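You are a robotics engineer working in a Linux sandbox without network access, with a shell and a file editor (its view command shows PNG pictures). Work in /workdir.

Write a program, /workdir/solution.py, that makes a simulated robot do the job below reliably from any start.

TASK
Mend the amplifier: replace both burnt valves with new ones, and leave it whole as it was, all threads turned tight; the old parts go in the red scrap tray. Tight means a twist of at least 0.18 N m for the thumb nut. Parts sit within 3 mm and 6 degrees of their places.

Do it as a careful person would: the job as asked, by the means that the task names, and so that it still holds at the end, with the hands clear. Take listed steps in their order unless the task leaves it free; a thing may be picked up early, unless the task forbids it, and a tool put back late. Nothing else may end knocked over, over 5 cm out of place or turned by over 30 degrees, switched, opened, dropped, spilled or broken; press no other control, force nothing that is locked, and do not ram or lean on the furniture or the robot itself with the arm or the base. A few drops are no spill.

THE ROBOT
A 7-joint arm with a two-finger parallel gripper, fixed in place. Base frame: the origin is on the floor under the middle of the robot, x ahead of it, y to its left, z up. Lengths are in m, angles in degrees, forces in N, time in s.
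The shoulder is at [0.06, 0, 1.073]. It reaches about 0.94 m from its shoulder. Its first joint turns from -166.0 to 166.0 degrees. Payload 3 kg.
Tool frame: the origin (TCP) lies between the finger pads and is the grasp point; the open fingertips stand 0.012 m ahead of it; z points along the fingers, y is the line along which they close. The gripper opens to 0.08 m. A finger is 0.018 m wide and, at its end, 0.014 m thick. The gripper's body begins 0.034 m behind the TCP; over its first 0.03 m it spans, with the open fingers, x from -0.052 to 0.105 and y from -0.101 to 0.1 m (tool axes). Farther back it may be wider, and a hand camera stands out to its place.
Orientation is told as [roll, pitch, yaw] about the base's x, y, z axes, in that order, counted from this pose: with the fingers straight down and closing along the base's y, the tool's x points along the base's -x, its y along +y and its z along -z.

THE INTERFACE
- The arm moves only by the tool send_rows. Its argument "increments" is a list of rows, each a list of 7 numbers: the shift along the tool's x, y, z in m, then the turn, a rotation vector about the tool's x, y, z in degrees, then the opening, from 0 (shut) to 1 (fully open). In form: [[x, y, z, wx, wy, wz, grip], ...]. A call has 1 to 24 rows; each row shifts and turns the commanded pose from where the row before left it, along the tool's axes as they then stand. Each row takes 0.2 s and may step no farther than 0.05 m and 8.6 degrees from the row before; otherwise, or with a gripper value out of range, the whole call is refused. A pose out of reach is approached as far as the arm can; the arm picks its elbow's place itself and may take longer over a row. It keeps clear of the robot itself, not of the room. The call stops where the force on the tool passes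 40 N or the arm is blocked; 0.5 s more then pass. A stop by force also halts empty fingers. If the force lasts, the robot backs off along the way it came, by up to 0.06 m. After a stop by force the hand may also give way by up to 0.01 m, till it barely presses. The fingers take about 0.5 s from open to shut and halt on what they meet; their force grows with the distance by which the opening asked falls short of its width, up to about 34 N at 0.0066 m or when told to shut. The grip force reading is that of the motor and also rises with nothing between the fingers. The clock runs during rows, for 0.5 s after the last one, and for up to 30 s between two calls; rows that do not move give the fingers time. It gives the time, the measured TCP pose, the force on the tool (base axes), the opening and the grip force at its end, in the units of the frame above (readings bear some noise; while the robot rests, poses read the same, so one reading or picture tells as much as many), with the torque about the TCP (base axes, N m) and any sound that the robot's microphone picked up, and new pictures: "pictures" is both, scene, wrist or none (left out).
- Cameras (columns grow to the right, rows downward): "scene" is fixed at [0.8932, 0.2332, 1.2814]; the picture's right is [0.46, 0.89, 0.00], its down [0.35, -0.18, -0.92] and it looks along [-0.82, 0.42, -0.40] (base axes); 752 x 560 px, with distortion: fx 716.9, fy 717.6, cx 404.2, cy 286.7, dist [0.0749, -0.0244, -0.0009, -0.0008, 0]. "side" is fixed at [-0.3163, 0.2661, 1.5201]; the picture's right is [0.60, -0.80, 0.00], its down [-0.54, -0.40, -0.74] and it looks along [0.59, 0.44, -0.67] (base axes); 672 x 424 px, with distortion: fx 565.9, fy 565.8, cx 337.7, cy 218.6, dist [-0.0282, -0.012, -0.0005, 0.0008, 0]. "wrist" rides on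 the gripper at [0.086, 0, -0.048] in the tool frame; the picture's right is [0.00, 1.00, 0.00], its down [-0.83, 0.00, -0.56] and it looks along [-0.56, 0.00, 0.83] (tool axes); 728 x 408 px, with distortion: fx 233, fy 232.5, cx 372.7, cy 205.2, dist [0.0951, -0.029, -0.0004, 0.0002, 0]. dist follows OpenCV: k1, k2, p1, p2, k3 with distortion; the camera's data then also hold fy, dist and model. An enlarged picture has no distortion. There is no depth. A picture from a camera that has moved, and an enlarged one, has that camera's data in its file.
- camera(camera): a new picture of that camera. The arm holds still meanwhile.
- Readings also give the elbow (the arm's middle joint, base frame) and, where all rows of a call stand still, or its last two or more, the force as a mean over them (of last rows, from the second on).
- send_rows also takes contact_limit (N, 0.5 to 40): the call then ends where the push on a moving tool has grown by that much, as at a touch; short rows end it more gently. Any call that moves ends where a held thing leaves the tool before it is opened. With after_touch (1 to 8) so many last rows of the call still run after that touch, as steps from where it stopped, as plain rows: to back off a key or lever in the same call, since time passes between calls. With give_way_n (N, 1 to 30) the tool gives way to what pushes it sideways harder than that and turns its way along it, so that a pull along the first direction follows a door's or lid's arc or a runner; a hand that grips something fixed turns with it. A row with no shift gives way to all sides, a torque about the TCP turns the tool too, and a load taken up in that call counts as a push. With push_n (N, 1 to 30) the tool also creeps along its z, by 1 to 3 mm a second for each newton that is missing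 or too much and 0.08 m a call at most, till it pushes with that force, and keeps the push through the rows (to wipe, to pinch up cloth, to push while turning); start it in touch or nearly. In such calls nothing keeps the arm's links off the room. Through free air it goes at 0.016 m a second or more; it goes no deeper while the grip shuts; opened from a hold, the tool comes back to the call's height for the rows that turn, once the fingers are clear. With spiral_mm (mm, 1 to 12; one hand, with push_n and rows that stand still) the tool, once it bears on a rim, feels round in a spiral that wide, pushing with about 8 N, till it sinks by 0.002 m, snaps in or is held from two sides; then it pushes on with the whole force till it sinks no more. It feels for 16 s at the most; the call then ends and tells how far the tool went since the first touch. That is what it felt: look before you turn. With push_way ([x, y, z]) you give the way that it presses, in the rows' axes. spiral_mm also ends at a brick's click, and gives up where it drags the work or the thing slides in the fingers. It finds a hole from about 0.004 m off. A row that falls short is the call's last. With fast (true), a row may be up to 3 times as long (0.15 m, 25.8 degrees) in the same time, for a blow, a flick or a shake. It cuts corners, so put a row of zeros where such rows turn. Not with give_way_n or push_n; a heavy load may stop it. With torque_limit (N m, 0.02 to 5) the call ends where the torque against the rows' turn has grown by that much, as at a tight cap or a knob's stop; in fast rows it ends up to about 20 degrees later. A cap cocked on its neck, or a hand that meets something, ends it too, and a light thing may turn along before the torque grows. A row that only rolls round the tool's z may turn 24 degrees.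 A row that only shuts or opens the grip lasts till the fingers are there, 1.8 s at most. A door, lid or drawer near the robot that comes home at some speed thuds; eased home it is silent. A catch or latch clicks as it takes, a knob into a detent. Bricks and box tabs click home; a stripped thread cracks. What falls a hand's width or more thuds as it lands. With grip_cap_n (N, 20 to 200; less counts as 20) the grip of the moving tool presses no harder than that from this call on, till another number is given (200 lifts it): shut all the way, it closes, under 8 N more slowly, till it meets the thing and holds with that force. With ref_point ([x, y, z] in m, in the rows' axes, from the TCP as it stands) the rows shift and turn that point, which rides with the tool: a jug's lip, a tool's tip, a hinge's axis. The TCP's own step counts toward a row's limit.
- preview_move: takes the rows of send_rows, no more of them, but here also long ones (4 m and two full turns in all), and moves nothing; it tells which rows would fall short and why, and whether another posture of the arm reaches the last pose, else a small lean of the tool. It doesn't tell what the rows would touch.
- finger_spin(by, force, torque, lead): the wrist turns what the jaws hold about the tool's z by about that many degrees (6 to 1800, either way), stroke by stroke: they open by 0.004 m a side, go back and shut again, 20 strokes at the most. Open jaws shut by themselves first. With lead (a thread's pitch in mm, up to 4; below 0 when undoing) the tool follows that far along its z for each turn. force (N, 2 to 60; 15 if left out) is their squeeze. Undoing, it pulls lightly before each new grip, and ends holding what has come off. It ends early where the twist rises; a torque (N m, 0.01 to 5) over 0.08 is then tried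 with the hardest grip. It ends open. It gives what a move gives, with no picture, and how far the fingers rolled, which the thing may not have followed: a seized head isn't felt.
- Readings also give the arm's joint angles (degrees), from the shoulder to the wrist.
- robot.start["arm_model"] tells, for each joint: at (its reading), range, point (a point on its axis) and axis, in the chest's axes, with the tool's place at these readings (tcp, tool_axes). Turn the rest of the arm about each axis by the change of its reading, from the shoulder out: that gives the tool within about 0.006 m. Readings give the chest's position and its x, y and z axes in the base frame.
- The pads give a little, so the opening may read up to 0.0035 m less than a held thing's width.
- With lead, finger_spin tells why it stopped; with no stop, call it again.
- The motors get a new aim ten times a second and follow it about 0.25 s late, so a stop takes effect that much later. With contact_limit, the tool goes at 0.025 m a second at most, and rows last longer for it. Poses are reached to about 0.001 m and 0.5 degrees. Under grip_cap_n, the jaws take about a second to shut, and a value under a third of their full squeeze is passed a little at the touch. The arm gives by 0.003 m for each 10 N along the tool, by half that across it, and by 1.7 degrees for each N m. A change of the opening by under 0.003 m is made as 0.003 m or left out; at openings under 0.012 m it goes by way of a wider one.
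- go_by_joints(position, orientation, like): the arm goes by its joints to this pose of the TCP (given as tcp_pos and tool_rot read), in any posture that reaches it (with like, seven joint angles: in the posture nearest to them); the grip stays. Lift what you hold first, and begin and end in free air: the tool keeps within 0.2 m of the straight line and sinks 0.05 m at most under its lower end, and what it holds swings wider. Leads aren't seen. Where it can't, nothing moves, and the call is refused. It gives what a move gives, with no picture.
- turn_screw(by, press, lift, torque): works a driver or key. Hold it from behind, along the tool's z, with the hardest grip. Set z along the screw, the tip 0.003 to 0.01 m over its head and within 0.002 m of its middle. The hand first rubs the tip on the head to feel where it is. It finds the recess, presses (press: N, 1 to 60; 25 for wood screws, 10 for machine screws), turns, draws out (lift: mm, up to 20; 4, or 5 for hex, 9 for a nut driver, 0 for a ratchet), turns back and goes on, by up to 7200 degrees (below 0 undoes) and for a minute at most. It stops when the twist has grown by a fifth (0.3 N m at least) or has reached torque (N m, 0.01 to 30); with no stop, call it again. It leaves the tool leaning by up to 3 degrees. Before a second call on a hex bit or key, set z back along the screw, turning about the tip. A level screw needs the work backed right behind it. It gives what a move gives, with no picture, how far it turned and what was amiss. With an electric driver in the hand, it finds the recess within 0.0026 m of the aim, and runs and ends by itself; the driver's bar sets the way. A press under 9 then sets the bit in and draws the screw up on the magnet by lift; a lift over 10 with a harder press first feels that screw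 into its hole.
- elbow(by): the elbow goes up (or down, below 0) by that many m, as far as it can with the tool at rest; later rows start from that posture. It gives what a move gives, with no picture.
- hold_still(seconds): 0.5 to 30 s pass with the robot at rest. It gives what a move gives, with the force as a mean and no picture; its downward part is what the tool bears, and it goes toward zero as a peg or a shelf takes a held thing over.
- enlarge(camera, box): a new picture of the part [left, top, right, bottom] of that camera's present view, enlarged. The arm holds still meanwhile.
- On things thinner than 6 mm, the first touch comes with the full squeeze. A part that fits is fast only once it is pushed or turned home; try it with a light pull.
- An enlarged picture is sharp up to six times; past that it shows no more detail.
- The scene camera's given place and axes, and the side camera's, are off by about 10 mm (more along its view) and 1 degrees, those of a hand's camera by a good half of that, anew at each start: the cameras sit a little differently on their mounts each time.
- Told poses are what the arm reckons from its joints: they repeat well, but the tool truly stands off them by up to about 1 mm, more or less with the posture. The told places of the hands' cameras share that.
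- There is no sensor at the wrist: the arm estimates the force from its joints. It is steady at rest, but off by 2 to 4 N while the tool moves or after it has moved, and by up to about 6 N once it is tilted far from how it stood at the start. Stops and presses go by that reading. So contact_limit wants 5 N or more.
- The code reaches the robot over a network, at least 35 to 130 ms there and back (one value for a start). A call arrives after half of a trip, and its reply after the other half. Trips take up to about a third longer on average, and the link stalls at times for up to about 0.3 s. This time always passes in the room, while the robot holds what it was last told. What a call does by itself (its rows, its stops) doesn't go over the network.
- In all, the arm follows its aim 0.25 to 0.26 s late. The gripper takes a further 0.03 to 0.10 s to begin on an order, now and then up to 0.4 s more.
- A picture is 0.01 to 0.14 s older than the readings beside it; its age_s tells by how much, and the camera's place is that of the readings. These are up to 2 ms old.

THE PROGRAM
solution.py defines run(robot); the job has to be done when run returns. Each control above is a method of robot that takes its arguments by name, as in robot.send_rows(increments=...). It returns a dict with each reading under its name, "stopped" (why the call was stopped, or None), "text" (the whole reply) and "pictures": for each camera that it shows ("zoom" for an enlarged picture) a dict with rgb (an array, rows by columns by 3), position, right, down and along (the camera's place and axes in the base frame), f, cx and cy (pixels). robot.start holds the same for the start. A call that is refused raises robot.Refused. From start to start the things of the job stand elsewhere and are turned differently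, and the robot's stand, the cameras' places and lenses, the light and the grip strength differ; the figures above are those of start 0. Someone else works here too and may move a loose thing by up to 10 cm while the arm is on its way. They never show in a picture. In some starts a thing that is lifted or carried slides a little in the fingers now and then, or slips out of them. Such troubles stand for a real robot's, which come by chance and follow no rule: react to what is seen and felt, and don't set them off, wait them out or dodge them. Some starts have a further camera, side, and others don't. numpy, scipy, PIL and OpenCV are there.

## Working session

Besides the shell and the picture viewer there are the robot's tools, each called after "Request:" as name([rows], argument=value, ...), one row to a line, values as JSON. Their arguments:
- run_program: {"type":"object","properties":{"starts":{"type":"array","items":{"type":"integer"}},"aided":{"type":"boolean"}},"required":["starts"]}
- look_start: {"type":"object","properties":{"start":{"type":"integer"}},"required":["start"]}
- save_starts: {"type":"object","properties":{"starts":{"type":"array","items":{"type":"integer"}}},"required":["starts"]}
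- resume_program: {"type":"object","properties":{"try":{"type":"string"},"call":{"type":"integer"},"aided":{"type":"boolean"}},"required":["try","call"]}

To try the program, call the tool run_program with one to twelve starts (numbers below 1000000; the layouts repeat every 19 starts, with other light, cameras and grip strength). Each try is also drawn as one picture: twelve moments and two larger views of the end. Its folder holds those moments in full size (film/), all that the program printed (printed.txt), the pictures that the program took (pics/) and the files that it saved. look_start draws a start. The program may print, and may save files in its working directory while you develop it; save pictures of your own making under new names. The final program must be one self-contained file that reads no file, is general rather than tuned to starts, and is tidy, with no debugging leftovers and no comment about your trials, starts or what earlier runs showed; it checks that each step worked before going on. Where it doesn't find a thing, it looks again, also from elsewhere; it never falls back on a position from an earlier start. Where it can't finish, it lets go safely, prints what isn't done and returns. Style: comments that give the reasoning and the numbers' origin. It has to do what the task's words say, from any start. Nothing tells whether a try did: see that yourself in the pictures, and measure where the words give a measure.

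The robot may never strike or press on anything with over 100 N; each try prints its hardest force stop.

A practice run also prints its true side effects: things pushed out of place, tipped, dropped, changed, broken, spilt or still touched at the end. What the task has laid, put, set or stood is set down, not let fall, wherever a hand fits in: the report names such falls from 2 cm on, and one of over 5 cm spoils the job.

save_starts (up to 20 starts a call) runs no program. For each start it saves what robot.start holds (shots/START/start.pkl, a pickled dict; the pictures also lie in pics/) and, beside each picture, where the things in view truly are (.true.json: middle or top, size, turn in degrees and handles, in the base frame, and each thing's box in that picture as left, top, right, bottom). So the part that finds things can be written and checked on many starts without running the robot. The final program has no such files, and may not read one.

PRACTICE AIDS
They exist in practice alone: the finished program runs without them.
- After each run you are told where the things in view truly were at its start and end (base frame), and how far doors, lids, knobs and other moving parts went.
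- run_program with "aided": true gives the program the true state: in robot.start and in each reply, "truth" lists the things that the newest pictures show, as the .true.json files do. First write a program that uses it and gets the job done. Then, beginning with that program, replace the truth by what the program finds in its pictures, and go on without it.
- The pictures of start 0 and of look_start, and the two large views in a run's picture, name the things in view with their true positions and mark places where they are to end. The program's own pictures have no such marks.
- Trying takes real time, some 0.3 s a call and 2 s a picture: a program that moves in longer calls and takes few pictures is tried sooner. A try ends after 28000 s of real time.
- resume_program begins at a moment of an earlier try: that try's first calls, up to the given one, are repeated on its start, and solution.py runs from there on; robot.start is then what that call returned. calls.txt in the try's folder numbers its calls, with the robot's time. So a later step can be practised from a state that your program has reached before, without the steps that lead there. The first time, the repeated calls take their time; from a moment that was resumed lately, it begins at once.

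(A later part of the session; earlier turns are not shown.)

```bash
cd /workdir/dev; cat p50_motion.py p60_plan.py; 
```

```text
# ---------------------------------------------------------------------------------------------
# Getting about: a model of the bench that every move and every viewpoint is checked against.
# ---------------------------------------------------------------------------------------------

AMPLE = 0.03        # a gap so wide that more is of no use
HOVER = 0.045       # the hand comes and goes straight up, by more than the loose things' height
TOUCH = 6.0         # N; the force reading is off by up to 4 N while the arm moves


class Scene:
    """Where things are. A thing's name is its kind, with a number if there are several."""

    def __init__(self):
        self.bench = BENCH_GUESS
        self.poses = {}
        self.frame = ORIGIN     # where the amplifier first stood
        self.edge = -np.inf     # of the bench's front, along that frame's y
        self.clutter = []       # solids for whatever else stands on the bench
        self.ignored = []       # things that are thought away, to see whether they are in the way

    def solids(self, *without):
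        solids = [lambda points: points[..., 2] - self.bench] if "bench" not in without else []
        for name, pose in self.poses.items():
            if name not in (*without, *self.ignored):
                solids += SOLIDS[kind(name)](pose)
        return solids + (self.clutter if "clutter" not in without else [])


class Mover(Arm):
    def __init__(self, robot):
        self.scene = Scene()
        self.mount = np.zeros(6)
        self.held = None        # name of the thing in the hand
        self.in_hand = None     # and its pose in the tool frame
        self.failed = []        # tool poses at which something went wrong
        super().__init__(robot)
        self.camera = WRIST_CAMERA, self.R.T @ View(robot.start["pictures"]["wrist"]).told[1]

    def gaps(self, p, R, points, solids):
        """For each of many tool poses, the least distance of the tool's points from the solids."""
        middle = (points.min(0) + points.max(0)) / 2
        radius = np.linalg.norm(points - middle, axis=1).max()
        gaps = np.full(len(p), AMPLE)
        for solid in solids:
            near = (solid(p + R @ middle) < radius + AMPLE) & (gaps > -AMPLE / 3)
            if near.any():
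                there = solid(p[near, None] + points @ R[near].transpose(0, 2, 1))
                gaps[near] = np.minimum(gaps[near], there.min(1))
        return gaps

    def link_gaps(self, q, solids):
        joints = self.kin.forward(q)[2]
        links = np.concatenate([np.linspace(joints[:, 3], joints[:, 5], 8, axis=1),
                                np.linspace(joints[:, 5], joints[:, 6], 3, axis=1)], 1)
        return nearest(solids, links).min(1) - LINK_RADIUS

    def body_gaps(self, p, R, solids, twist=None):
        """The same for the hand's body and the arm's links, and which of the poses are within reach."""
        q, reached = self.kin.solve(p, R, twist)
        return np.minimum(self.link_gaps(q, solids), self.gaps(p, R, HAND_BODY, solids)), reached

    def tips(self):
        """Points of the fingers and of what they hold."""
        points = finger_points(self.opening if self.held else max(self.opening, self.asked_opening)).reshape(-1, 3)
        return np.vstack([points, place(self.in_hand, SKINS[kind(self.held)])]) if self.held else points

    def clearances(self, p, R, twist=None):
        solids = self.scene.solids()
        gaps, reached = self.body_gaps(p, R, solids, twist)
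        return np.minimum(gaps, self.gaps(p, R, self.tips(), solids)), reached

    def at_ease(self, station):
        """The nearest station that points straight down at 0.47 to 0.62 m, where no joint is near a stop."""
        out = (station[:3] - self.kin.shoulder) * [1, 1, 0]
        p = station[:3] - out + unit(out) * np.clip(np.linalg.norm(out), 0.47, 0.62)
        return np.array([*p, 0, 0, 0, np.clip(station[6], *self.kin.easiest_twist(p) + [-140, 140])])

    def over(self, station, height):
        return np.array([*station[:2], max(station[2], self.scene.bench + height), *station[3:]])

    def goal_station(self, p, R):
        return self.station(p, R, self.kin.solve(p, R)[0][0])

    def route(self, goal, worst=8.0):
        """The stations of a free way to a goal, or None. Low ways come first: a fall from them is short."""
        start = self.here()
        ways = [[goal]]
        for detour in (False, True):
            for height in (0.06, 0.09, 0.13, 0.18, 0.23, 0.28, 0.34):
                rise, fall = self.over(start, height), self.over(goal, height)
                ways.append([rise, *map(self.at_ease, (rise, fall) if detour else ()), fall, goal])
        best = None
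        for way in ways:
            p, R, twist = self.path(way, 0.012, 6.0)
            gaps, reached = self.clearances(p, R, twist)
            # The arm cuts corners, so 15 mm are kept, except near ends that are closer by design.
            ends = np.minimum(*(gaps[k] + 0.1 * np.linalg.norm(p - p[k], axis=1) for k in (0, -1)))
            lacking = np.max(np.minimum(0.015, ends - 0.002) - gaps)
            # A pose that is barely in reach counts like a lacking millimetre, once the start is left.
            flaws = 1000 * max(0.0, lacking) + np.sum(~reached[np.argmax(reached):])
            if flaws < worst and gaps.min() > min(gaps[0], gaps[-1], 0.004) - 0.002:
                best, worst = way, flaws
            if worst == 0:
                break
        return best

    def travel(self, p, R, way=None):
        goal = self.goal_station(p, R)
        for attempt in range(3):
            self.raise_elbow()
            way = way or self.route(goal, worst=np.inf)
            if way is None:
                raise NoRoom("there is no free way for the arm")
            stopped, way = self.go(way, 0.025 if self.held else 0.04), None
            if stopped is None:
                return self.raise_elbow()
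            if stopped != "out of reach":
                raise Mishap(self.closest(), "the arm bumped into something there")
            say('SHORT', attempt, self.p - p, self.q)
            if attempt == 1:
                self.regroup(goal)
        self.failed.append((p, R))
        raise NoRoom("the arm does not reach that far")

    def regroup(self, goal):
        """Get out of a wound-up posture, by the joints and above the card, the tallest thing here."""
        self.go([self.over(self.here(), 0.36)], 0.025)
        p, R, twist = (column[-1] for column in self.path([self.at_ease(self.over(goal, 0.36))], 1.0))
        angles = Rotation.from_matrix(R @ FINGERS_DOWN).as_euler("xyz", degrees=True)
        try:
            self.note(self.robot.go_by_joints(position=p.tolist(), orientation=angles.tolist(),
                                              like=self.kin.solve(p, R, twist)[0][0].tolist()))
        except self.robot.Refused:
            self.go([self.at_ease(self.here())], 0.025)

    def closest(self):
        """The name of the thing nearest to the hand and its load."""
        points = place((self.p, self.R), np.vstack([self.tips(), HAND_BODY]))
        return min(self.scene.poses, key=lambda name: nearest(SOLIDS[kind(name)](self.scene.poses[name]), points).min())

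    def raise_elbow(self):
        """The arm lets its elbow sag over time, which brings the forearm down to the things."""
        q, reached = self.kin.solve(self.p, self.R, self.here()[6])
        sag = self.kin.forward(q)[2][0, 3, 2] - self.kin.forward(self.q[None])[2][0, 3, 2]
        if reached[0] and abs(self.q[2] - q[0, 2]) > 15 and sag > 0.02:
            self.note(self.robot.elbow(by=float(sag)))

    def lower(self, p, R, beyond=0.0):
        """Go straight down to a pose, feeling for a touch. Returns how far above it the hand ended.

        A stop takes 0.25 s; at 2.5 mm a row, the push then peaks at about 10 N over the touch.
        """
        self.move(p - beyond * UP, R, step=0.0025, contact_limit=TOUCH)
        say('lower', 1000 * (self.p - p))
        return self.p[2] - p[2]

    def rise(self, by=HOVER):
        self.move(self.p + by * UP, step=0.012)

    def feel_top(self, point, doubt):
        """The height of a flat top near this point, by the shut fingertips; None if they meet none."""
        self.asked_opening = 0.0
        p, R = point + FINGERTIP * UP, down(self.kin.easiest_twist(point) - 45)
        self.travel(p + (doubt + 0.005) * UP, R)
        touches = [np.inf]
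        # A jerk of the arm can pass for a touch, but not twice at one height.
        while len(touches) < 5 and (len(touches) < 2 or abs(touches[-1] - touches[-2]) > 0.001):
            touches.append(self.lower(p, R, beyond=doubt + 0.003))
            self.rise(0.008)
        self.rise()
        return point[2] + touches[-1] if touches[-1] > -doubt else None

    def picture(self, target=None, radius=0.0):
        """The hand camera's view; with a target, enlarged to that radius round it."""
        if target is None:
            view = View(self.robot.camera(camera="wrist")["pictures"]["wrist"], self.mount)
        else:
            lens = self.lens_at(self.p, self.R)
            pixels = lens.project(target + radius * np.vstack([np.eye(3), -np.eye(3)]) @ lens.pose()[1].T)
            size = np.array(lens.rgb.shape[1::-1])
            half = size / 2 * np.clip((np.ptp(pixels, axis=0) / size).max(), 1 / 6, 1)   # sharp up to 6 times
            centre = np.clip((pixels.min(0) + pixels.max(0)) / 2, half, size - half)
            reply = self.robot.enlarge(camera="wrist", box=[int(v) for v in (*(centre - half), *(centre + half))])
            view = View(reply["pictures"]["zoom"], self.mount)
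        # The picture's own told place is a millimetre off the TCP's; hand and eye have to agree.
        view.told = place((self.p, self.R), WRIST_CAMERA), view.told[1]
        return view.without(place((self.p, self.R), finger_points(self.opening)), 0.002)

    def held_pose(self):
        return chain((self.p, self.R), self.in_hand)

    def lens_at(self, p, R):
        """The hand camera as it would stand at a tool pose."""
        view = View(self.robot.start["pictures"]["wrist"], self.mount)
        view.told = chain((p, R), self.camera)
        return view

    def viewpoint(self, target, radius, distance, azimuth, elevation, yaw=None, lean=(0.0, 0.0, 0.0)):
        """A pose that shows the target from about that side and the way there, or None.

        All figures are wishes; reach, obstacles and the picture's borders overrule them.
        """
        wish = direction(azimuth, elevation)
        ways = unit([wish + [x, y, 0] for x in np.arange(-3, 4) * 0.2 for y in np.arange(-3, 4) * 0.2])
        eyes = np.concatenate([target + ways * distance * k for k in (1.0, 1.25, 1.6)])
        eye_cost = np.concatenate([angle_between(ways, wish) / 10 + k for k in (0, 1.5, 4)])
        solids = self.scene.solids()
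        sight = np.linspace(target + radius * unit(eyes - target), eyes, 25, axis=1)
        eye_cost[nearest(solids, sight).min(1) < 0] += 20
        outward = np.cross(-UP, unit((target - self.kin.shoulder) * [1, 1, 0]))
        leans = [(np.add(lean, k * outward), abs(k) / 12) for k in (0, 15, 30, 45, -15)]
        yaws = np.arange(0, 360, 15.0)
        easiest = self.kin.easiest_twist(target)
        wished_yaw = self.here()[6] if yaw is None else wrap(yaw, easiest)
        yaw_cost = np.abs(wrap(yaws, easiest) - wished_yaw) / (90 if yaw is None else 15)
        R = np.array([from_rotvec(w) @ down(a) for w, _ in leans for a in yaws])
        cost = eye_cost[:, None] + np.concatenate([yaw_cost + c for _, c in leans])
        seen = np.einsum("ei,rij->erj", target - eyes, R @ self.camera[1])
        # The target belongs between the picture's top and the fingers, 40 and 22 degrees off its middle.
        spread = np.degrees(np.arctan(radius / np.linalg.norm(target - eyes, axis=1)))[:, None]
        row, column = (np.degrees(np.arctan2(seen[..., k], seen[..., 2])) for k in (1, 0))
        lowest = -12 if self.held else 22
        cost += (np.maximum(0, spread - 40 - row) + np.maximum(0, row + spread - lowest)) / 2 + (column / 25) ** 2
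        order = np.argsort(cost, axis=None)[:1500]
        for batch in np.split(order, 30):
            e, r = np.unravel_index(batch, cost.shape)
            p = eyes[e] - R[r] @ self.camera[0]
            gaps, reached = self.clearances(p, R[r])
            for k in np.flatnonzero(reached & (gaps > 0.02) & ~self.tried(p, R[r]))[:3]:
                way = self.route(self.goal_station(p[k], R[r[k]]))
                if way:
                    return p[k], R[r[k]], way
        return None

    def tried(self, p, R):
        """Which poses are like one at which something went wrong."""
        alike = np.zeros(len(p), bool)
        for q, turned in self.failed:
            alike |= (np.linalg.norm((p - q)[:, :2], axis=1) < 0.006) & (np.linalg.norm(rotvec(R @ turned.T), axis=1) < 8)
        return alike

    def look(self, target, radius, distance=0.2, azimuth=0.0, elevation=90.0, **wishes):
        for _ in range(3):
            found = self.viewpoint(target, radius, distance, azimuth, elevation, **wishes)
            if found is None:
                self.regroup(self.here())
                continue
            with contextlib.suppress(NoRoom):
                self.travel(*found)
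                return self.picture(target, radius)
        raise GiveUp("no place to look from is within reach")


# ---------------------------------------------------------------------------------------------
# Choosing a grasp: it has to have room and be within reach both where a thing is and where it goes.
# ---------------------------------------------------------------------------------------------

# pose: the tool in the thing's frame, closing along its y; gap: each open finger's distance from it.
Grasp = namedtuple("Grasp", "pose width gap cost")
# start and goal are the thing's poses; cost is the sum of all that is not ideal about them.
Plan = namedtuple("Plan", "name grasp start goal cost")

FINGER_ROOM = 0.0015    # what is left of the pictures' and the arm's errors, 1 mm each
BODY_ROOM = 0.005       # the hand's body is known less well


def grasp_at(point, width, pitch=0.0, flip=0, rise=0.0, gap=0.005, cost=0.0):
    """A grasp that comes down the thing's z, or leans toward its x by pitch; rise makes it shallow."""
    R = rot_y(-pitch) @ down(flip)
    return Grasp((np.array(point) - rise * R[:, 2], R), width, gap, cost)


def side_grasps():
    """Across a lying valve's glass or base. The pads reach at least 4 mm past its middle."""
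    return [grasp_at([0, 0, along], 2 * radius, pitch, flip, rise, gap, a + b + c + abs(pitch - 70) / 30)
            for along, radius, a in ((0.040, GLASS_RADIUS, 0), (0.032, GLASS_RADIUS, 0.2), (0.049, GLASS_RADIUS, 0.3),
                                     (0.055, GLASS_RADIUS, 1.5), (0.010, BASE_RADIUS, 1))
            for rise, b in ((0.002, 0), (0.005, 0.3), (0.008, 1.5))
            for gap, c in ((0.005, 0), (0.0025, 1.5))
            for pitch in range(40, 141, 10) for flip in (0, 180)]


def end_grasps():
    """From a lying valve's dome to the rim of its base, for one that has no room at its sides.

    End to end it is 86 mm, more than the jaws open, but 18 to 25 degrees askew it is 74 mm. With
    the pads' middle 19.5 mm off its origin, both touch 4 mm inside their edge and miss the pins.
    """
    grasps = []
    for skew in (18, 25):
        for side in range(-120, 121, 30):       # where the rim is touched; 0 is on top
            outward, _, closing = (rot_z(180 + side) @ rot_y(-skew)).T
            low = -BASE_RADIUS * np.sin(np.radians(skew))
            high = DOME_CENTRE * closing[2] + GLASS_RADIUS
            along = unit([1, 0, 0] - closing[0] * closing)
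            for y in (closing, -closing):
                R = np.column_stack([np.cross(y, along), y, along])
                corner = np.abs(outward @ R).sum() - 1      # a pad set corner first juts out farther
                p = (0.0198 + 0.006 * corner) * outward + (low + high) / 2 * closing
                grasps += [Grasp((p - rise * along, R), high - low, (FULL_OPENING - high + low) / 2, 2 * corner + cost)
                           for rise, cost in ((0.003, 4.0), (0.006, 5.0))]
    return grasps


def top_grasps(pitches):
    """Over a standing valve's dome, as deep as the stud beside the sockets lets the hand come."""
    return [grasp_at([0, 0, 0.058 - abs(pitch) * 0.0002], 2 * GLASS_RADIUS, pitch, flip, gap=0.0055)
            for pitch in pitches for flip in (0, 180)]


def holder_grasps():
    return [grasp_at([x, 0, z], 2 * HOLDER_HALF[1], pitch, flip, 0.0, gap, 30 * abs(x) + abs(pitch) / 15 + a + b)
            for x in np.arange(-5, 6) * 0.011 for pitch in (-30, -15, 0, 15, 30) for flip in (0, 180)
            for z, a in ((0.019, 0), (0.024, 1)) for gap, b in ((0.006, 0), (0.003, 1.5))]


def bar_grasps():
    """Across its width. The first two come straight down on its middle, 2 mm short of its underside."""
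    return [grasp_at([x, 0, 0.004], 2 * BAR_HALF[1], pitch, flip, 0.0098 + 0.00012 * abs(pitch), gap,
                     80 * abs(x) + abs(pitch) / 10 + cost)
            for x in (0, -0.016, 0.016, -0.032, 0.032, -0.046, 0.046) for pitch in (0, -15, 15, -30, 30, -45, 45)
            for gap, cost in ((0.008, 0), (0.003, 2)) for flip in (0, 180)]


def nut_grasps():
    """Across its head, from any side. The first comes straight down, 3 mm short of its underside."""
    return [grasp_at([0, 0, 0.010], 2 * NUT_RADIUS, pitch, flip, rise, gap, pitch / 30 + a + b)
            for pitch in range(0, 181, 10) for rise, a in ((0.0048, 0), (0.007, 0.5), (0.009, 2))
            for gap, b in ((0.009, 0), (0.003, 2)) for flip in (0, 180)]


def spun(pose, angles, cost=0.0):
    """A round thing's pose, turned about its own axis, as (pose, cost) pairs; cost is per degree."""
    return [((pose[0], pose[1] @ rot_z(angle)), cost * abs(angle)) for angle in angles]


def cheapest(plans):
    return min((plan for plan in plans if plan), key=lambda plan: plan.cost, default=None)


def resting(sort, point, R):
    """The pose in which a thing rests on the level of point, with its middle over that point."""
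    skin = SKINS[sort] @ R.T
    middle = (skin.min(0) + skin.max(0)) / 2
    return point - [middle[0], middle[1], skin[:, 2].min()], R


class Planner(Mover):
    caution = 1.0           # the share of these two rooms that is insisted on

    def rate(self, name, pairs):
        """The cost of each (thing's pose, grasp) pair; infinite where there is no room or no reach."""
        p, R = (np.array(column) for column in zip(*[chain(pose, grasp.pose) for pose, grasp in pairs]))
        opening = np.array([grasp.width + 2 * grasp.gap for _, grasp in pairs])
        solids = self.scene.solids(name)
        # The hand feels its way down, so its fingertips need no room over the bench itself.
        beside = self.scene.solids(name, "bench") + [lambda points: points[..., 2] - self.scene.bench + FINGER_ROOM]
        fingers, body = np.zeros(len(p)), np.full(len(p), -np.inf)
        for value in np.unique(opening):
            these = opening == value
            fingers[these] = self.gaps(p[these], R[these], finger_points(value).reshape(-1, 3), beside)
        left = fingers > self.caution * FINGER_ROOM
        if left.any():
            body[left] = self.gaps(p[left], R[left], HAND_BODY, solids)
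        for height in (0.0, HOVER):
            left = body > self.caution * BODY_ROOM
            if left.any():
                gaps, reached = self.body_gaps(p[left] + height * UP, R[left], solids)
                body[left] = np.where(reached, np.minimum(body[left], gaps), -np.inf)
        lean = angle_between(R[:, :, 2], -UP)
        # finger_spin and every later turn are better off with the wrist away from its end stops.
        twist = wrap(lean_and_twist(R)[1] - self.kin.easiest_twist(p))
        cost = (3 * ramp(fingers, 0.005, FINGER_ROOM) ** 2 + 3 * ramp(body, 0.020, BODY_ROOM) ** 2
                + (lean / 60) ** 2 + (twist / 200) ** 2 + 5 * self.tried(p, R))
        return np.where(body > self.caution * BODY_ROOM, cost, np.inf)

    def plan(self, name, grasps, starts, goals):
        """The best way to take a thing to one of its goals, or None. Starts and goals are (pose, cost)."""
        if not goals:
            return None
        first = self.rate(name, [(pose, grasp) for grasp in grasps for pose, _ in starts]).reshape(len(grasps), -1)
        first += np.add.outer([grasp.cost for grasp in grasps], [cost for _, cost in starts])
        goal_costs = np.array([cost for _, cost in goals])
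        best = None
        for k in np.argsort(first.min(1))[:60]:
            if first[k].min() + goal_costs.min() >= (best.cost if best else np.inf):
                break
            total = first[k].min() + goal_costs + self.rate(name, [(pose, grasps[k]) for pose, _ in goals])
            if total.min() < (best.cost if best else np.inf):
                best = Plan(name, grasps[k], starts[first[k].argmin()][0], goals[total.argmin()][0], total.min())
        return best

    def free_places(self, name, turns, room, near, count, avoid=None):
        """(pose, cost) pairs for a thing on bare bench, with room round it, the nearest to a point first."""
        frame, sort = self.scene.frame, kind(name)
        points = plane(frame, (-0.36, 0.50), (-0.34, 0.16), 0.0, 0.015).reshape(-1, 3)
        distance = np.linalg.norm((points - self.kin.shoulder)[:, :2], axis=1)
        solids = self.scene.solids(name, "bench") + [lambda points: local(frame, points)[..., 1] - self.scene.edge]
        if avoid is not None:
            tree = spatial.cKDTree(avoid)
            solids.append(lambda points: tree.query(points)[0] - 0.006)
        # Between 0.33 and 0.76 m from the shoulder, the hand can point straight down at any yaw.
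        points = points[(distance > 0.33) & (distance < 0.76) & (nearest(solids, points + 0.01 * UP) > room)]
        places = []
        for R, turn_cost in turns:
            p = points + resting(sort, np.zeros(3), R)[0]
            gaps = self.gaps(p, np.broadcast_to(R, (len(p), 3, 3)), SKINS[sort], solids)
            cost = turn_cost + 10 * np.linalg.norm(points - near, axis=1) + 3 * ramp(gaps, AMPLE, room)
            places += [((p[k], R), cost[k]) for k in np.argsort(cost) if gaps[k] > room][:max(3, count // len(turns))]
        return sorted(places, key=lambda pair: pair[1])[:count]
```

```bash
cd /workdir/dev; cat p70_find.py; 
```

```text
# ---------------------------------------------------------------------------------------------
# Finding the things on the bench, and finding them again.
# ---------------------------------------------------------------------------------------------

NEW, OLD = ("new 0", "new 1"), ("old 0", "old 1")
# The least pattern score and outline share that are taken for the thing itself.
CONVINCING = dict(amp=(0.3, 0.45), bar=(0.4, 0.45), nut=(0.3, 0.45), tray=(0.45, 0.5), holder=(0.8, 0.45),
                  card=(0.5, 0.15), new=(0.4, 0.45), old=(0.3, 0.4))
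RADIUS = dict(amp=0.13, tray=0.125, holder=0.085, bar=0.07, nut=0.03, new=0.06, old=0.06)   # that a picture needs
NUT_SEAT = POST_TOP + BAR_THICKNESS
THREAD = 0.006          # the nut rests on the thread's start this much above its seat


def is_valve(name):
    return kind(name) in ("new", "old")


def standing(pose):
    return pose[1][2, 2] > 0.7


def middle(name, pose):
    return place(pose, [0, 0, 0.029 if is_valve(name) else DECK if name == "amp" else 0.008])


def same_seat(a, b):
    """Whether two upright poses are on one pin or in one hole."""
    return standing(a) and np.linalg.norm((a[0] - b[0])[:2]) < 0.006 and abs(a[0][2] - b[0][2]) < 0.012


class Finder(Planner):
    def amp(self, x=0.0, y=0.0, z=0.0):
        return place(self.scene.poses["amp"], [x, y, z])

    def front(self):
        """The azimuth that the amplifier's front panel faces."""
        return heading(-self.scene.poses["amp"][1][:, 1])

    def on_bench(self, x, y):
        return place(self.scene.frame, [x, y, 0.0])

    def on_deck(self, point):
        x, y, z = local(self.scene.poses["amp"], point)
        return abs(x) < DECK_HALF and DECK_FRONT < y < DECK_BACK and z > DECK - 0.005

    def in_tray(self, point):
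        return "tray" in self.scene.poses and np.all(np.abs(local(self.scene.poses["tray"], point)[:2]) < TRAY_HALF)

    def sockets(self):
        """A valve's poses in the sockets: its mark faces the red arrow in front."""
        return [(self.amp(x, 0, SOCKET_TOP), rot_z(self.front())) for x in SOCKET_X]

    def holes(self):
        return [lifted(self.scene.poses["holder"], HOLDER_HEIGHT, x) for x in HOLE_X]

    def vacant(self, seats, but=None):
        valves = [pose for name, pose in self.scene.poses.items() if is_valve(name) and name != but]
        return [seat for seat in seats if all(np.linalg.norm(pose[0] - seat[0]) > 0.015 for pose in valves)]

    def seats(self, name):
        """The places on the amplifier that hold a part."""
        if is_valve(name):
            return self.sockets()
        return [lifted(self.scene.poses["amp"], z) for part, z in (("bar", POST_TOP), ("nut", NUT_SEAT)) if part == name]

    def mounted(self, name):
        return name in self.scene.poses and any(same_seat(self.scene.poses[name], seat) for seat in self.seats(name))

    # The amplifier

    def find_amp(self):
        """Look down on the benches, first where the fixed cameras show the red tray."""
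        pictures = self.robot.start["pictures"]
        trays = [spot_tray(View(pictures[camera])) for camera in pictures if camera != "wrist"]
        azimuths = [self.kin.azimuth(tray) + 15 for tray in trays if tray is not None]
        here = self.kin.azimuth(self.p)
        azimuths += sorted(range(-140, 141, 40), key=lambda azimuth: abs(azimuth - here))
        for azimuth in azimuths:
            # From 0.4 m over the bench, the wide hand camera takes in all of it.
            self.travel(self.kin.shoulder * [1, 1, 0] + 0.45 * direction(azimuth) + (BENCH_GUESS + 0.41) * UP, down(azimuth))
            view = self.picture()
            tray = spot_tray(view)
            amp = None if tray is None else spot_amp(view, tray, self.kin.shoulder)
            if amp is not None and self.calibrate(amp):
                return view, tray
        raise GiveUp("the amplifier was not found")

    def set_amp(self, amp):
        amp = amp[0], rot_z(heading(amp[1][:, 0]))
        self.scene.bench, self.scene.frame = amp[0][2], amp
        self.scene.poses.update(amp=amp, bar=lifted(amp, POST_TOP), nut=lifted(amp, NUT_SEAT))
        self.scene.poses.update(zip(OLD, self.sockets()))
        self.scene.poses["card"] = self.amp(0.42, 0.14), amp[1]         # till it is measured: a wide one

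    def calibrate(self, rough):
        """Measure the amplifier from six sides, which also tells how the hand camera sits on its mount."""
        self.set_amp(rough)
        views = []
        for side, elevation, distance, lean in ((0, 75, 0.36, -20), (0, 85, 0.2, 0), (-80, 60, 0.2, 0),
                                                (0, 45, 0.18, 25), (80, 60, 0.2, 0), (170, 80, 0.22, 0)):
            yaw = self.front() + 180 + side
            views.append(self.look(self.amp(0, -0.005, 0.10), 0.075, distance, yaw + 180, elevation,
                                   yaw=yaw, lean=lean * np.cross(-UP, direction(yaw))))

        def adjust(amp, z_doubt):
            """The best of two fits, one that looks for the edges up to 14 mm away and one up to 6."""
            fits = []
            for first in ([0.014, 0.01], []):
                self.mount[:] = 0
                pose, share = fit(views, whole_amp_outlines, amp, [0.02, 0.02, z_doubt, 0.03, 0.03, 5],
                                  first + [0.006, 0.003, 0.002, 0.0015, 0.001], assembled_solids(amp), calibrate=True)
                say('calibrate', pose[0], heading(pose[1][:, 0]), share, self.mount)
                fits.append((share, pose, self.mount.copy()))
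            share, pose, self.mount[:] = max(fits, key=lambda entry: entry[0])
            self.set_amp(pose)
            return share

        if adjust(rough, 0.005) > 0.3:
            # The pictures hardly tell the amplifier's height from the camera's; a touch on the nut does.
            top = self.feel_top(self.amp(z=NUT_SEAT + NUT_HEIGHT), 0.018)
            if top is not None and adjust(lifted(self.scene.frame, top - self.amp(z=NUT_SEAT + NUT_HEIGHT)[2]), 0.0001) > 0.6:
                return True
        self.mount[:], self.scene = 0, Scene()
        return False

    def move_amp(self, pose):
        """Take a new pose for the amplifier, and for all that rides on it."""
        change = chain((np.append(pose[0][:2], self.scene.bench), rot_z(heading(pose[1][:, 0]))), inverse(self.scene.poses["amp"]))
        for name in [name for name, old in self.scene.poses.items() if name == "amp" or self.on_deck(old[0])]:
            self.scene.poses[name] = chain(change, self.scene.poses[name])

    def find_amp_again(self):
        for side in (None, 0, 60, -60):
            if side is not None:
                score, pose = spot("amp", self.wide_view(self.amp(), side), self.ground(self.amp()), 0.12)[0]
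                if score < CONVINCING["amp"][0]:
                    continue
                self.move_amp(pose)
            pose = self.scene.poses["amp"]
            pose, share = self.measure("amp", self.close_views("amp", pose), pose)
            say('amp again', share, 1000 * (pose[0] - self.amp()), rotvec(pose[1] @ self.scene.poses["amp"][1].T))
            if share > CONVINCING["amp"][1]:
                # A smaller change is within this measurement's error; the first one was finer.
                moved = np.linalg.norm(place(pose, [0.05, 0, 0]) - self.amp(0.05)) > 0.0015
                return self.move_amp(pose) if moved else None
        raise GiveUp("the amplifier was not found again")

    # Loose things

    def measure(self, name, views, pose, rough=True):
        """A resting thing's pose and the share of its outlines that the views confirm.

        A rough pose may be 15 mm and 20 degrees off, any other 3 mm and 3 degrees.
        """
        outlines, solids = LOOKS[kind(name)][4], self.scene.solids(name, "bench", "clutter")
        if self.held:
            solids += SOLIDS[kind(self.held)](self.held_pose())
        if not is_valve(name):
            reaches = [0.008, 0.005, 0.003, 0.0015, 0.001] if rough else [0.003, 0.0015, 0.001]
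            return fit(views, outlines, pose, [0.01, 0.01, 0.0004, 0.05, 0.05, 0.01 if name == "nut" else 5], reaches, solids)
        if standing(pose):
            pose = hunt(views, upright_outlines, pose, [0.003, 0.003, 0, 0, 0, 0], solids) if rough else pose
            return fit(views, upright_outlines, pose, [0.002, 0.002, 0.0003, 0.1, 0.1, 0.01], [0.0015, 0.001], solids)
        if "holder" in self.scene.poses:        # its shaded side and its holes would pass for the black base
            views = [view.without([place(self.scene.poses["holder"], SKINS["holder"])], 0.0005) for view in views]
        if not rough:
            return fit(views, outlines, pose, [0.001, 0.001, 0.0002, 0.1, 0.1, 1], [0.002, 0.0015, 0.001], solids)
        level, found = np.append(middle(name, pose)[:2], place(pose, VALVE_SKIN)[:, 2].min()), []
        # On its base and its thinner glass a valve dips by 2 degrees; with its pins on the holder, by 11.
        for dip, doubt in ((2, 0.0), (11, 0.08)):
            pose = resting("new", level, rot_z(heading(pose[1][:, 2])) @ rot_y(90 + dip))
            pose = hunt(views, outlines, pose, [0.006, 0.006, 0, 0, 0, 10], solids)
            pose, share = fit(views, outlines, pose, [0.002, 0.002, 0.0004, 0.3, 0.3, 3], [0.002, 0.0015, 0.001], solids)
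            found.append((pose, share - doubt))
        return max(found, key=lambda pair: pair[1])

    def close_views(self, name, pose):
        if is_valve(name) and not standing(pose):
            pins = heading(-pose[1][:, 2])
            sides = [(pins, 88), (pins - 50, 60), (pins + 50, 60)]
        else:
            sides = [(self.front(), 55 if is_valve(name) else 80), (self.front() + 45, 55)]
        radius = RADIUS[kind(name)]
        return [self.look(middle(name, pose), radius, 0.12 + radius, *side) for side in sides]

    def examine(self, name, pose, views=None):
        """Look closely at a place. If the thing is there, the scene takes its measured pose."""
        self.scene.poses[name] = pose
        pose, share = self.measure(name, views or self.close_views(name, pose), pose)
        del self.scene.poses[name]
        say('examine', name, share, 1000 * local(self.scene.frame, middle(name, pose)), wrap(heading(pose[1][:, 2 if is_valve(name) and not standing(pose) else 0]) - self.front() - 90))
        if share > CONVINCING[kind(name)][1]:
            self.scene.poses[name] = pose
        return name in self.scene.poses

    def confirm(self, name):
        """One picture from where the hand is: is the thing still in its place? A loose one's is trimmed."""
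        pose = self.scene.poses[name]
        now, share = self.measure(name, [self.picture(middle(name, pose), RADIUS[kind(name)])], pose, rough=False)
        say('confirm', name, share, 1000 * (middle(name, now) - middle(name, pose)), rotvec(now[1] @ pose[1].T)[2])
        if name == "amp" or self.mounted(name):
            return share > 0.25 and np.linalg.norm(now[0] - pose[0]) < 0.0025
        if share > 0.3:
            self.scene.poses[name] = now
        return share > 0.3

    def ground(self, point, height=0.0):
        return np.append(point[:2], self.scene.bench + height), self.scene.frame[1]

    def wide_view(self, centre, side=0.0):
        return self.look(self.ground(centre)[0], 0.19, 0.33, self.front() + side, 80)

    def pick_out(self, name, view, centre, half, heights=(0.0,)):
        """Find a thing in a wide view: the likeliest places are looked at closely till one is it."""
        self.scene.poses.pop(name, None)
        solids = self.scene.solids("bench", "clutter")
        spots = [(score, pose) for height in heights
                 for score, pose in spot(kind(name), view, self.ground(centre, height), half, solids, count=3)
                 if height != DECK or self.on_deck(middle(name, pose))]
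        for score, pose in sorted(spots, key=lambda pair: -pair[0])[:3]:
            pose = pose[0] + TRAY_FLOOR * UP * self.in_tray(middle(name, pose)), pose[1]
            say('spot', name, score, 1000 * local(self.scene.frame, middle(name, pose)))
            if score > CONVINCING[kind(name)][0] and self.examine(name, pose, [view] if name in ("tray", "card") else None):
                return True
        return False

    def find(self, name, near):
        """Search the seats and the bench round a place, then all over, then once more from another side."""
        self.scene.poses.pop(name, None)
        seats = self.vacant(self.sockets() + self.holes()) if is_valve(name) else self.seats(name)
        for p, R in seats:
            if np.linalg.norm((p - near)[:2]) < 0.03 and self.examine(name, (p + THREAD * UP * (name == "nut"), R)):
                return
        heights = [0.0] if name in ("tray", "holder") else [0.0, DECK]
        for side in (0, 120):
            for centre in (near, self.on_bench(0.29, -0.01), self.on_bench(0.0, -0.12), self.on_bench(0.0, 0.08)):
                if self.pick_out(name, self.wide_view(centre, side), centre, 0.15, heights):
                    return
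            if kind(name) == "new" and self.find_standing([name]):
                return
        raise GiveUp(f"{name} was not found")

    def find_again(self, name, last):
        """Look for a thing where it was last, and if it isn't there, round about."""
        if name == "tray" or kind(name) == "old" and self.in_tray(middle(name, last)):
            return self.check_tray([old for old in OLD if old == name or self.scrapped(old)])
        if name == "amp" or self.mounted(name):
            self.find_amp_again()
        if name not in ("amp", "card") and not (name in self.scene.poses and self.examine(name, self.scene.poses[name])):
            self.find(name, middle(name, last))

    def scrapped(self, name):
        return name in self.scene.poses and self.in_tray(middle(name, self.scene.poses[name]))

    def check_tray(self, names):
        """These old valves should lie in the tray; any that it lacks is searched for."""
        count, poses = self.count_scrap()
        tray = self.scene.poses["tray"]
        poses += [resting("old", place(tray, [0, 0, TRAY_FLOOR]), tray[1] @ LYING)] * 2     # if they lie askew
        for k, name in enumerate(names):
            self.scene.poses[name] = poses[k]
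            if count < k + 0.55:
                self.find(name, tray[0])

    def count_scrap(self):
        """Look into the tray. Returns how many valves' worth of its red is covered, and their poses."""
        for _ in range(3):
            last = self.scene.poses["tray"]
            view = self.look(last[0], RADIUS["tray"], 0.24, self.front(), 88)
            if self.examine("tray", last, [view]):
                floor = lifted(self.scene.poses["tray"], TRAY_FLOOR)
                x, y = np.subtract(TRAY_HALF, TRAY_WALL + 0.002)
                colours = Colours(*view.read_plane(plane(floor, (-x, x), (-y, y), BASE_RADIUS, 0.001)))
                count = np.sum(colours.seen & (colours.red < 0.5)) / 2100       # mm2 of a lying valve
                spots = spot("old", view, floor, TRAY_HALF, count=2)
                say('scrap', count, [round(float(score), 2) for score, _ in spots])
                return count, [pose for score, pose in spots if score > CONVINCING["old"][0] and self.in_tray(pose[0])]
            self.find("tray", last[0])
        raise GiveUp("the tray does not stay in its place")

    def find_standing(self, names):
        """See whether new valves that are not yet found stand in the holder."""
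        views = self.close_views("holder", self.scene.poses["holder"])
        for hole in self.vacant(self.holes()):
            missing = [name for name in names if name not in self.scene.poses]
            if missing:
                self.examine(missing[0], hole, views)
        return all(name in self.scene.poses for name in names)

    def survey(self):
        overview, tray = self.find_amp()
        right = self.wide_view(self.amp(0.29, -0.01))
        wide_card = self.scene.poses["card"]
        if not self.pick_out("card", right, self.amp(0.29, 0.16), (0.2, 0.05)):
            self.scene.poses["card"] = wide_card
        for name, centre, half in (("tray", tray, 0.06), ("holder", self.amp(0.29, 0.03), 0.12)):
            if not self.pick_out(name, right, centre, half):
                self.find(name, centre)
        self.find_standing(NEW)
        front = self.wide_view(self.amp(0.0, -0.12))
        for name in NEW:
            if not (name in self.scene.poses or self.pick_out(name, right, self.amp(0.29, 0.03), 0.13)
                    or self.pick_out(name, front, self.amp(0, -0.12), (0.2, 0.08))):
                self.find(name, self.amp(0.36, 0.08))
        self.scene.edge, clutter = map_bench([overview, right, front], self.scene.frame, self.scene.solids("bench"))
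        self.scene.clutter = [clutter]

    def locate_mark(self, name):
        """Go round a standing valve till its mark shows; its pose is then turned to face that way."""
        pose = self.scene.poses[name]
        unseen, tried = np.ones(360, bool), []
        for _ in range(5):
            # Next comes the side with the most that is still unseen, and that was not tried yet.
            gain = ndimage.uniform_filter1d(unseen.astype(float), 110, mode="wrap")
            azimuths = np.arange(360) + heading(pose[1][:, 0])
            gain -= 0.001 * np.abs(wrap(azimuths - self.front())) + sum(np.abs(wrap(azimuths - a)) < 25 for a in tried)
            tried.append(azimuths[np.argmax(gain)])
            view = self.look(place(pose, [0, 0, 0.014]), 0.035, 0.15, tried[-1], 48)
            now, share = self.measure(name, [view], pose)
            clear = find_mark(view, now, self.scene.solids(name, "bench", "clutter"))
            say('mark', share, np.nanmax(np.append(clear, -9)), np.argmax(np.nan_to_num(clear)), int(np.isfinite(clear).sum()), 1000 * local(self.scene.frame, now[0]))
            if share < 0.35:
                raise Mishap(name, "it does not stand where it did")
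            unseen &= np.isnan(clear)
            if np.any(clear > 0.2):
                self.scene.poses[name] = now[0], now[1] @ rot_z(np.nanargmax(clear))
                return True
        return False
```

```bash
cd /workdir/dev; cat p80_handle.py; 
```

```text
# ---------------------------------------------------------------------------------------------
# Taking and putting.
# ---------------------------------------------------------------------------------------------

GRIP = 40.0             # N; above what the jaws have, but under a cap they shut gently
STILL = np.zeros(6)


class Handler(Finder):
    def __init__(self, robot):
        self.grasp = None       # the latest one
        self.doubted = {}       # the last known poses of things that have to be looked at again
        self.vetoed = None      # the thing that a picture from the hover has just failed to show
        self.snapped = False    # whether a snap was heard since the latest grip
        self.refusals = 0       # how often the held thing would not go where it should
        super().__init__(robot)

    def note(self, reply):
        """Every reply is checked for a slip."""
        super().note(reply)
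        self.snapped |= "snap" in reply["text"]
        name = self.held
        if name:
            gone = self.opening < 0.005 or "left the tool" in (reply["stopped"] or "")
            if gone or abs(self.opening - self.grasp.width) > 0.006:
                self.doubted[name] = self.held_pose()
                self.held, self.grasp = None if gone else name, self.grasp._replace(width=self.opening)
                raise Mishap(name, "it slipped out of the fingers" if gone else "it turned in the fingers")
        return reply

    def check_from_hover(self, name):
        """Things get moved. A view may also just be a poor one, so it can't object twice running."""
        if not self.confirm(name) and self.vetoed != name:
            self.vetoed = name
            raise Mishap(name, "it does not seem to be where it was")
        self.vetoed = None

    def fail(self, tool, name, message):
        """Give up this try; the next one will avoid this pose of the tool if it can."""
        self.failed.append(tool)
        self.refusals += 1
        raise Mishap(name, message)

    def grip(self, plan):
        """Go to a thing, look at it once more from just above, and shut the jaws on it."""
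        name, grasp = plan.name, plan.grasp
        tool = chain(plan.start, grasp.pose)
        say('PLAN', name, plan.cost, 1000 * grasp.pose[0], grasp.pose[1][:, 2], 1000 * grasp.width, 'goal', 1000 * local(self.scene.frame, middle(name, plan.goal)))
        self.grasp, self.asked_opening = grasp, grasp.width + 2 * grasp.gap
        self.travel(tool[0] + HOVER * UP, tool[1])
        before = self.scene.poses[name]
        self.check_from_hover(name)
        p, R = chain(self.scene.poses[name], chain(inverse(before), tool))
        self.move(p + 0.028 * UP, R)
        if self.lower(p, R) > 0.003:
            self.fail(tool, name, "a finger met something on its way down")
        self.set_opening(0.0, grip_cap_n=GRIP)
        # The pads give, so the opening reads up to 3.5 mm short.
        if not -0.004 < self.opening - grasp.width < 0.003:
            self.fail(tool, name, "the jaws did not shut to its width")
        self.hold(name)

    def hold(self, name):
        self.held, self.in_hand, self.snapped, self.refusals = name, inverse(self.grasp.pose), False, 0
        self.scene.poses.pop(name, None)

    def take(self, plan):
        """Grip a thing and lift it. The bar comes off its stud and then straight out over the front."""
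        off_stud = plan.name == "bar" and self.mounted("bar")
        self.grip(plan)
        self.rise(STUD_TOP - POST_TOP + 0.006 if off_stud else HOVER)
        if off_stud:
            self.step_out()

    def step_out(self):
        """From over the stud to over the bench; between the amplifier's parts the hand can't pick up."""
        self.move(self.p + 0.08 * direction(self.front()), step=0.02)

    def carry(self, goals):
        """Bring the held thing over the best of these goals, and return the tool's pose for it."""
        costs = self.rate(self.held, [(pose, self.grasp) for pose, _ in goals]) + [cost for _, cost in goals] if goals else []
        if not np.isfinite(costs).any():
            raise NoRoom(f"there is no room where {self.held} should go")
        p, R = chain(goals[np.argmin(costs)][0], self.grasp.pose)
        self.travel(p + HOVER * UP, R)
        self.picture(middle(self.held, self.held_pose()), 0.06)  #DEV
        return p, R

    def open_jaws(self):
        self.set_opening(self.grasp.width + 2 * self.grasp.gap)

    def release(self, tool):
        """Let go of the held thing, which should now rest as that pose of the tool has it."""
        name, self.held = self.held, None
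        self.scene.poses[name] = self.doubted[name] = chain(tool, self.in_hand)
        self.open_jaws()
        self.rise()

    def set_down(self, p, R):
        """Lower the held thing till it touches. If that is much too soon, something is in the way."""
        self.move(p + 0.028 * UP, R)
        if self.lower(p, R, beyond=0.015) > 0.012:
            self.scene.clutter.append(cylinder((self.held_pose()[0], np.eye(3)), 0.02, -0.05, 0.0))
            self.fail((p, R), self.closest(), f"{self.held} met something on its way down")
        self.release((p, R))

    def feel_in(self, p, R, rim, spiral):
        """Lower a part into its place; if it lands on a rim, this high up, feel round for the way in.

        Returns how far above its place it ends.
        """
        self.move(p + (rim + 0.010) * UP, R)
        if self.lower(p, R, beyond=0.008) > rim * 0.6:
            self.send([STILL] * 3, push_n=8, push_way=(self.R.T @ -UP).tolist(), spiral_mm=spiral)
            say('spiral', 1000 * (self.p - p))
        return self.p[2] - p[2]

    def push_home(self):
        """Push harder in steps of about 4 N till the socket snaps, then ease off without pulling.

        It snaps at about 22 N, and a few millimetres of pull would pop the valve out again.
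        """
        stopped, pushed = None, 0.0
        while not (self.snapped or stopped) and self.force[2] < 32 and pushed < 0.034:
            stopped = self.shift(-0.002 * UP)
            pushed = 0.0 if stopped else pushed + 0.002     # a stop takes the push back by itself
        say('pushed', pushed, self.p, self.force, self.snapped)
        self.shift(max(0.0, pushed - 0.002) * UP)

    def back_off(self):
        """After a mishap: open the jaws unless they hold something properly, and get clear."""
        if not self.held and self.asked_opening < self.opening + 0.002:
            self.set_opening(self.opening + 0.01)
        if self.clearances(self.p[None], self.R[None])[0][0] < 0.02:
            self.rise()

    def let_go_here(self):
        """The last resort: set the held thing down on whatever is under it."""
        self.lower(np.append(self.p[:2], self.scene.bench + FINGERTIP), self.R)
        self.release((self.p, self.R))
```

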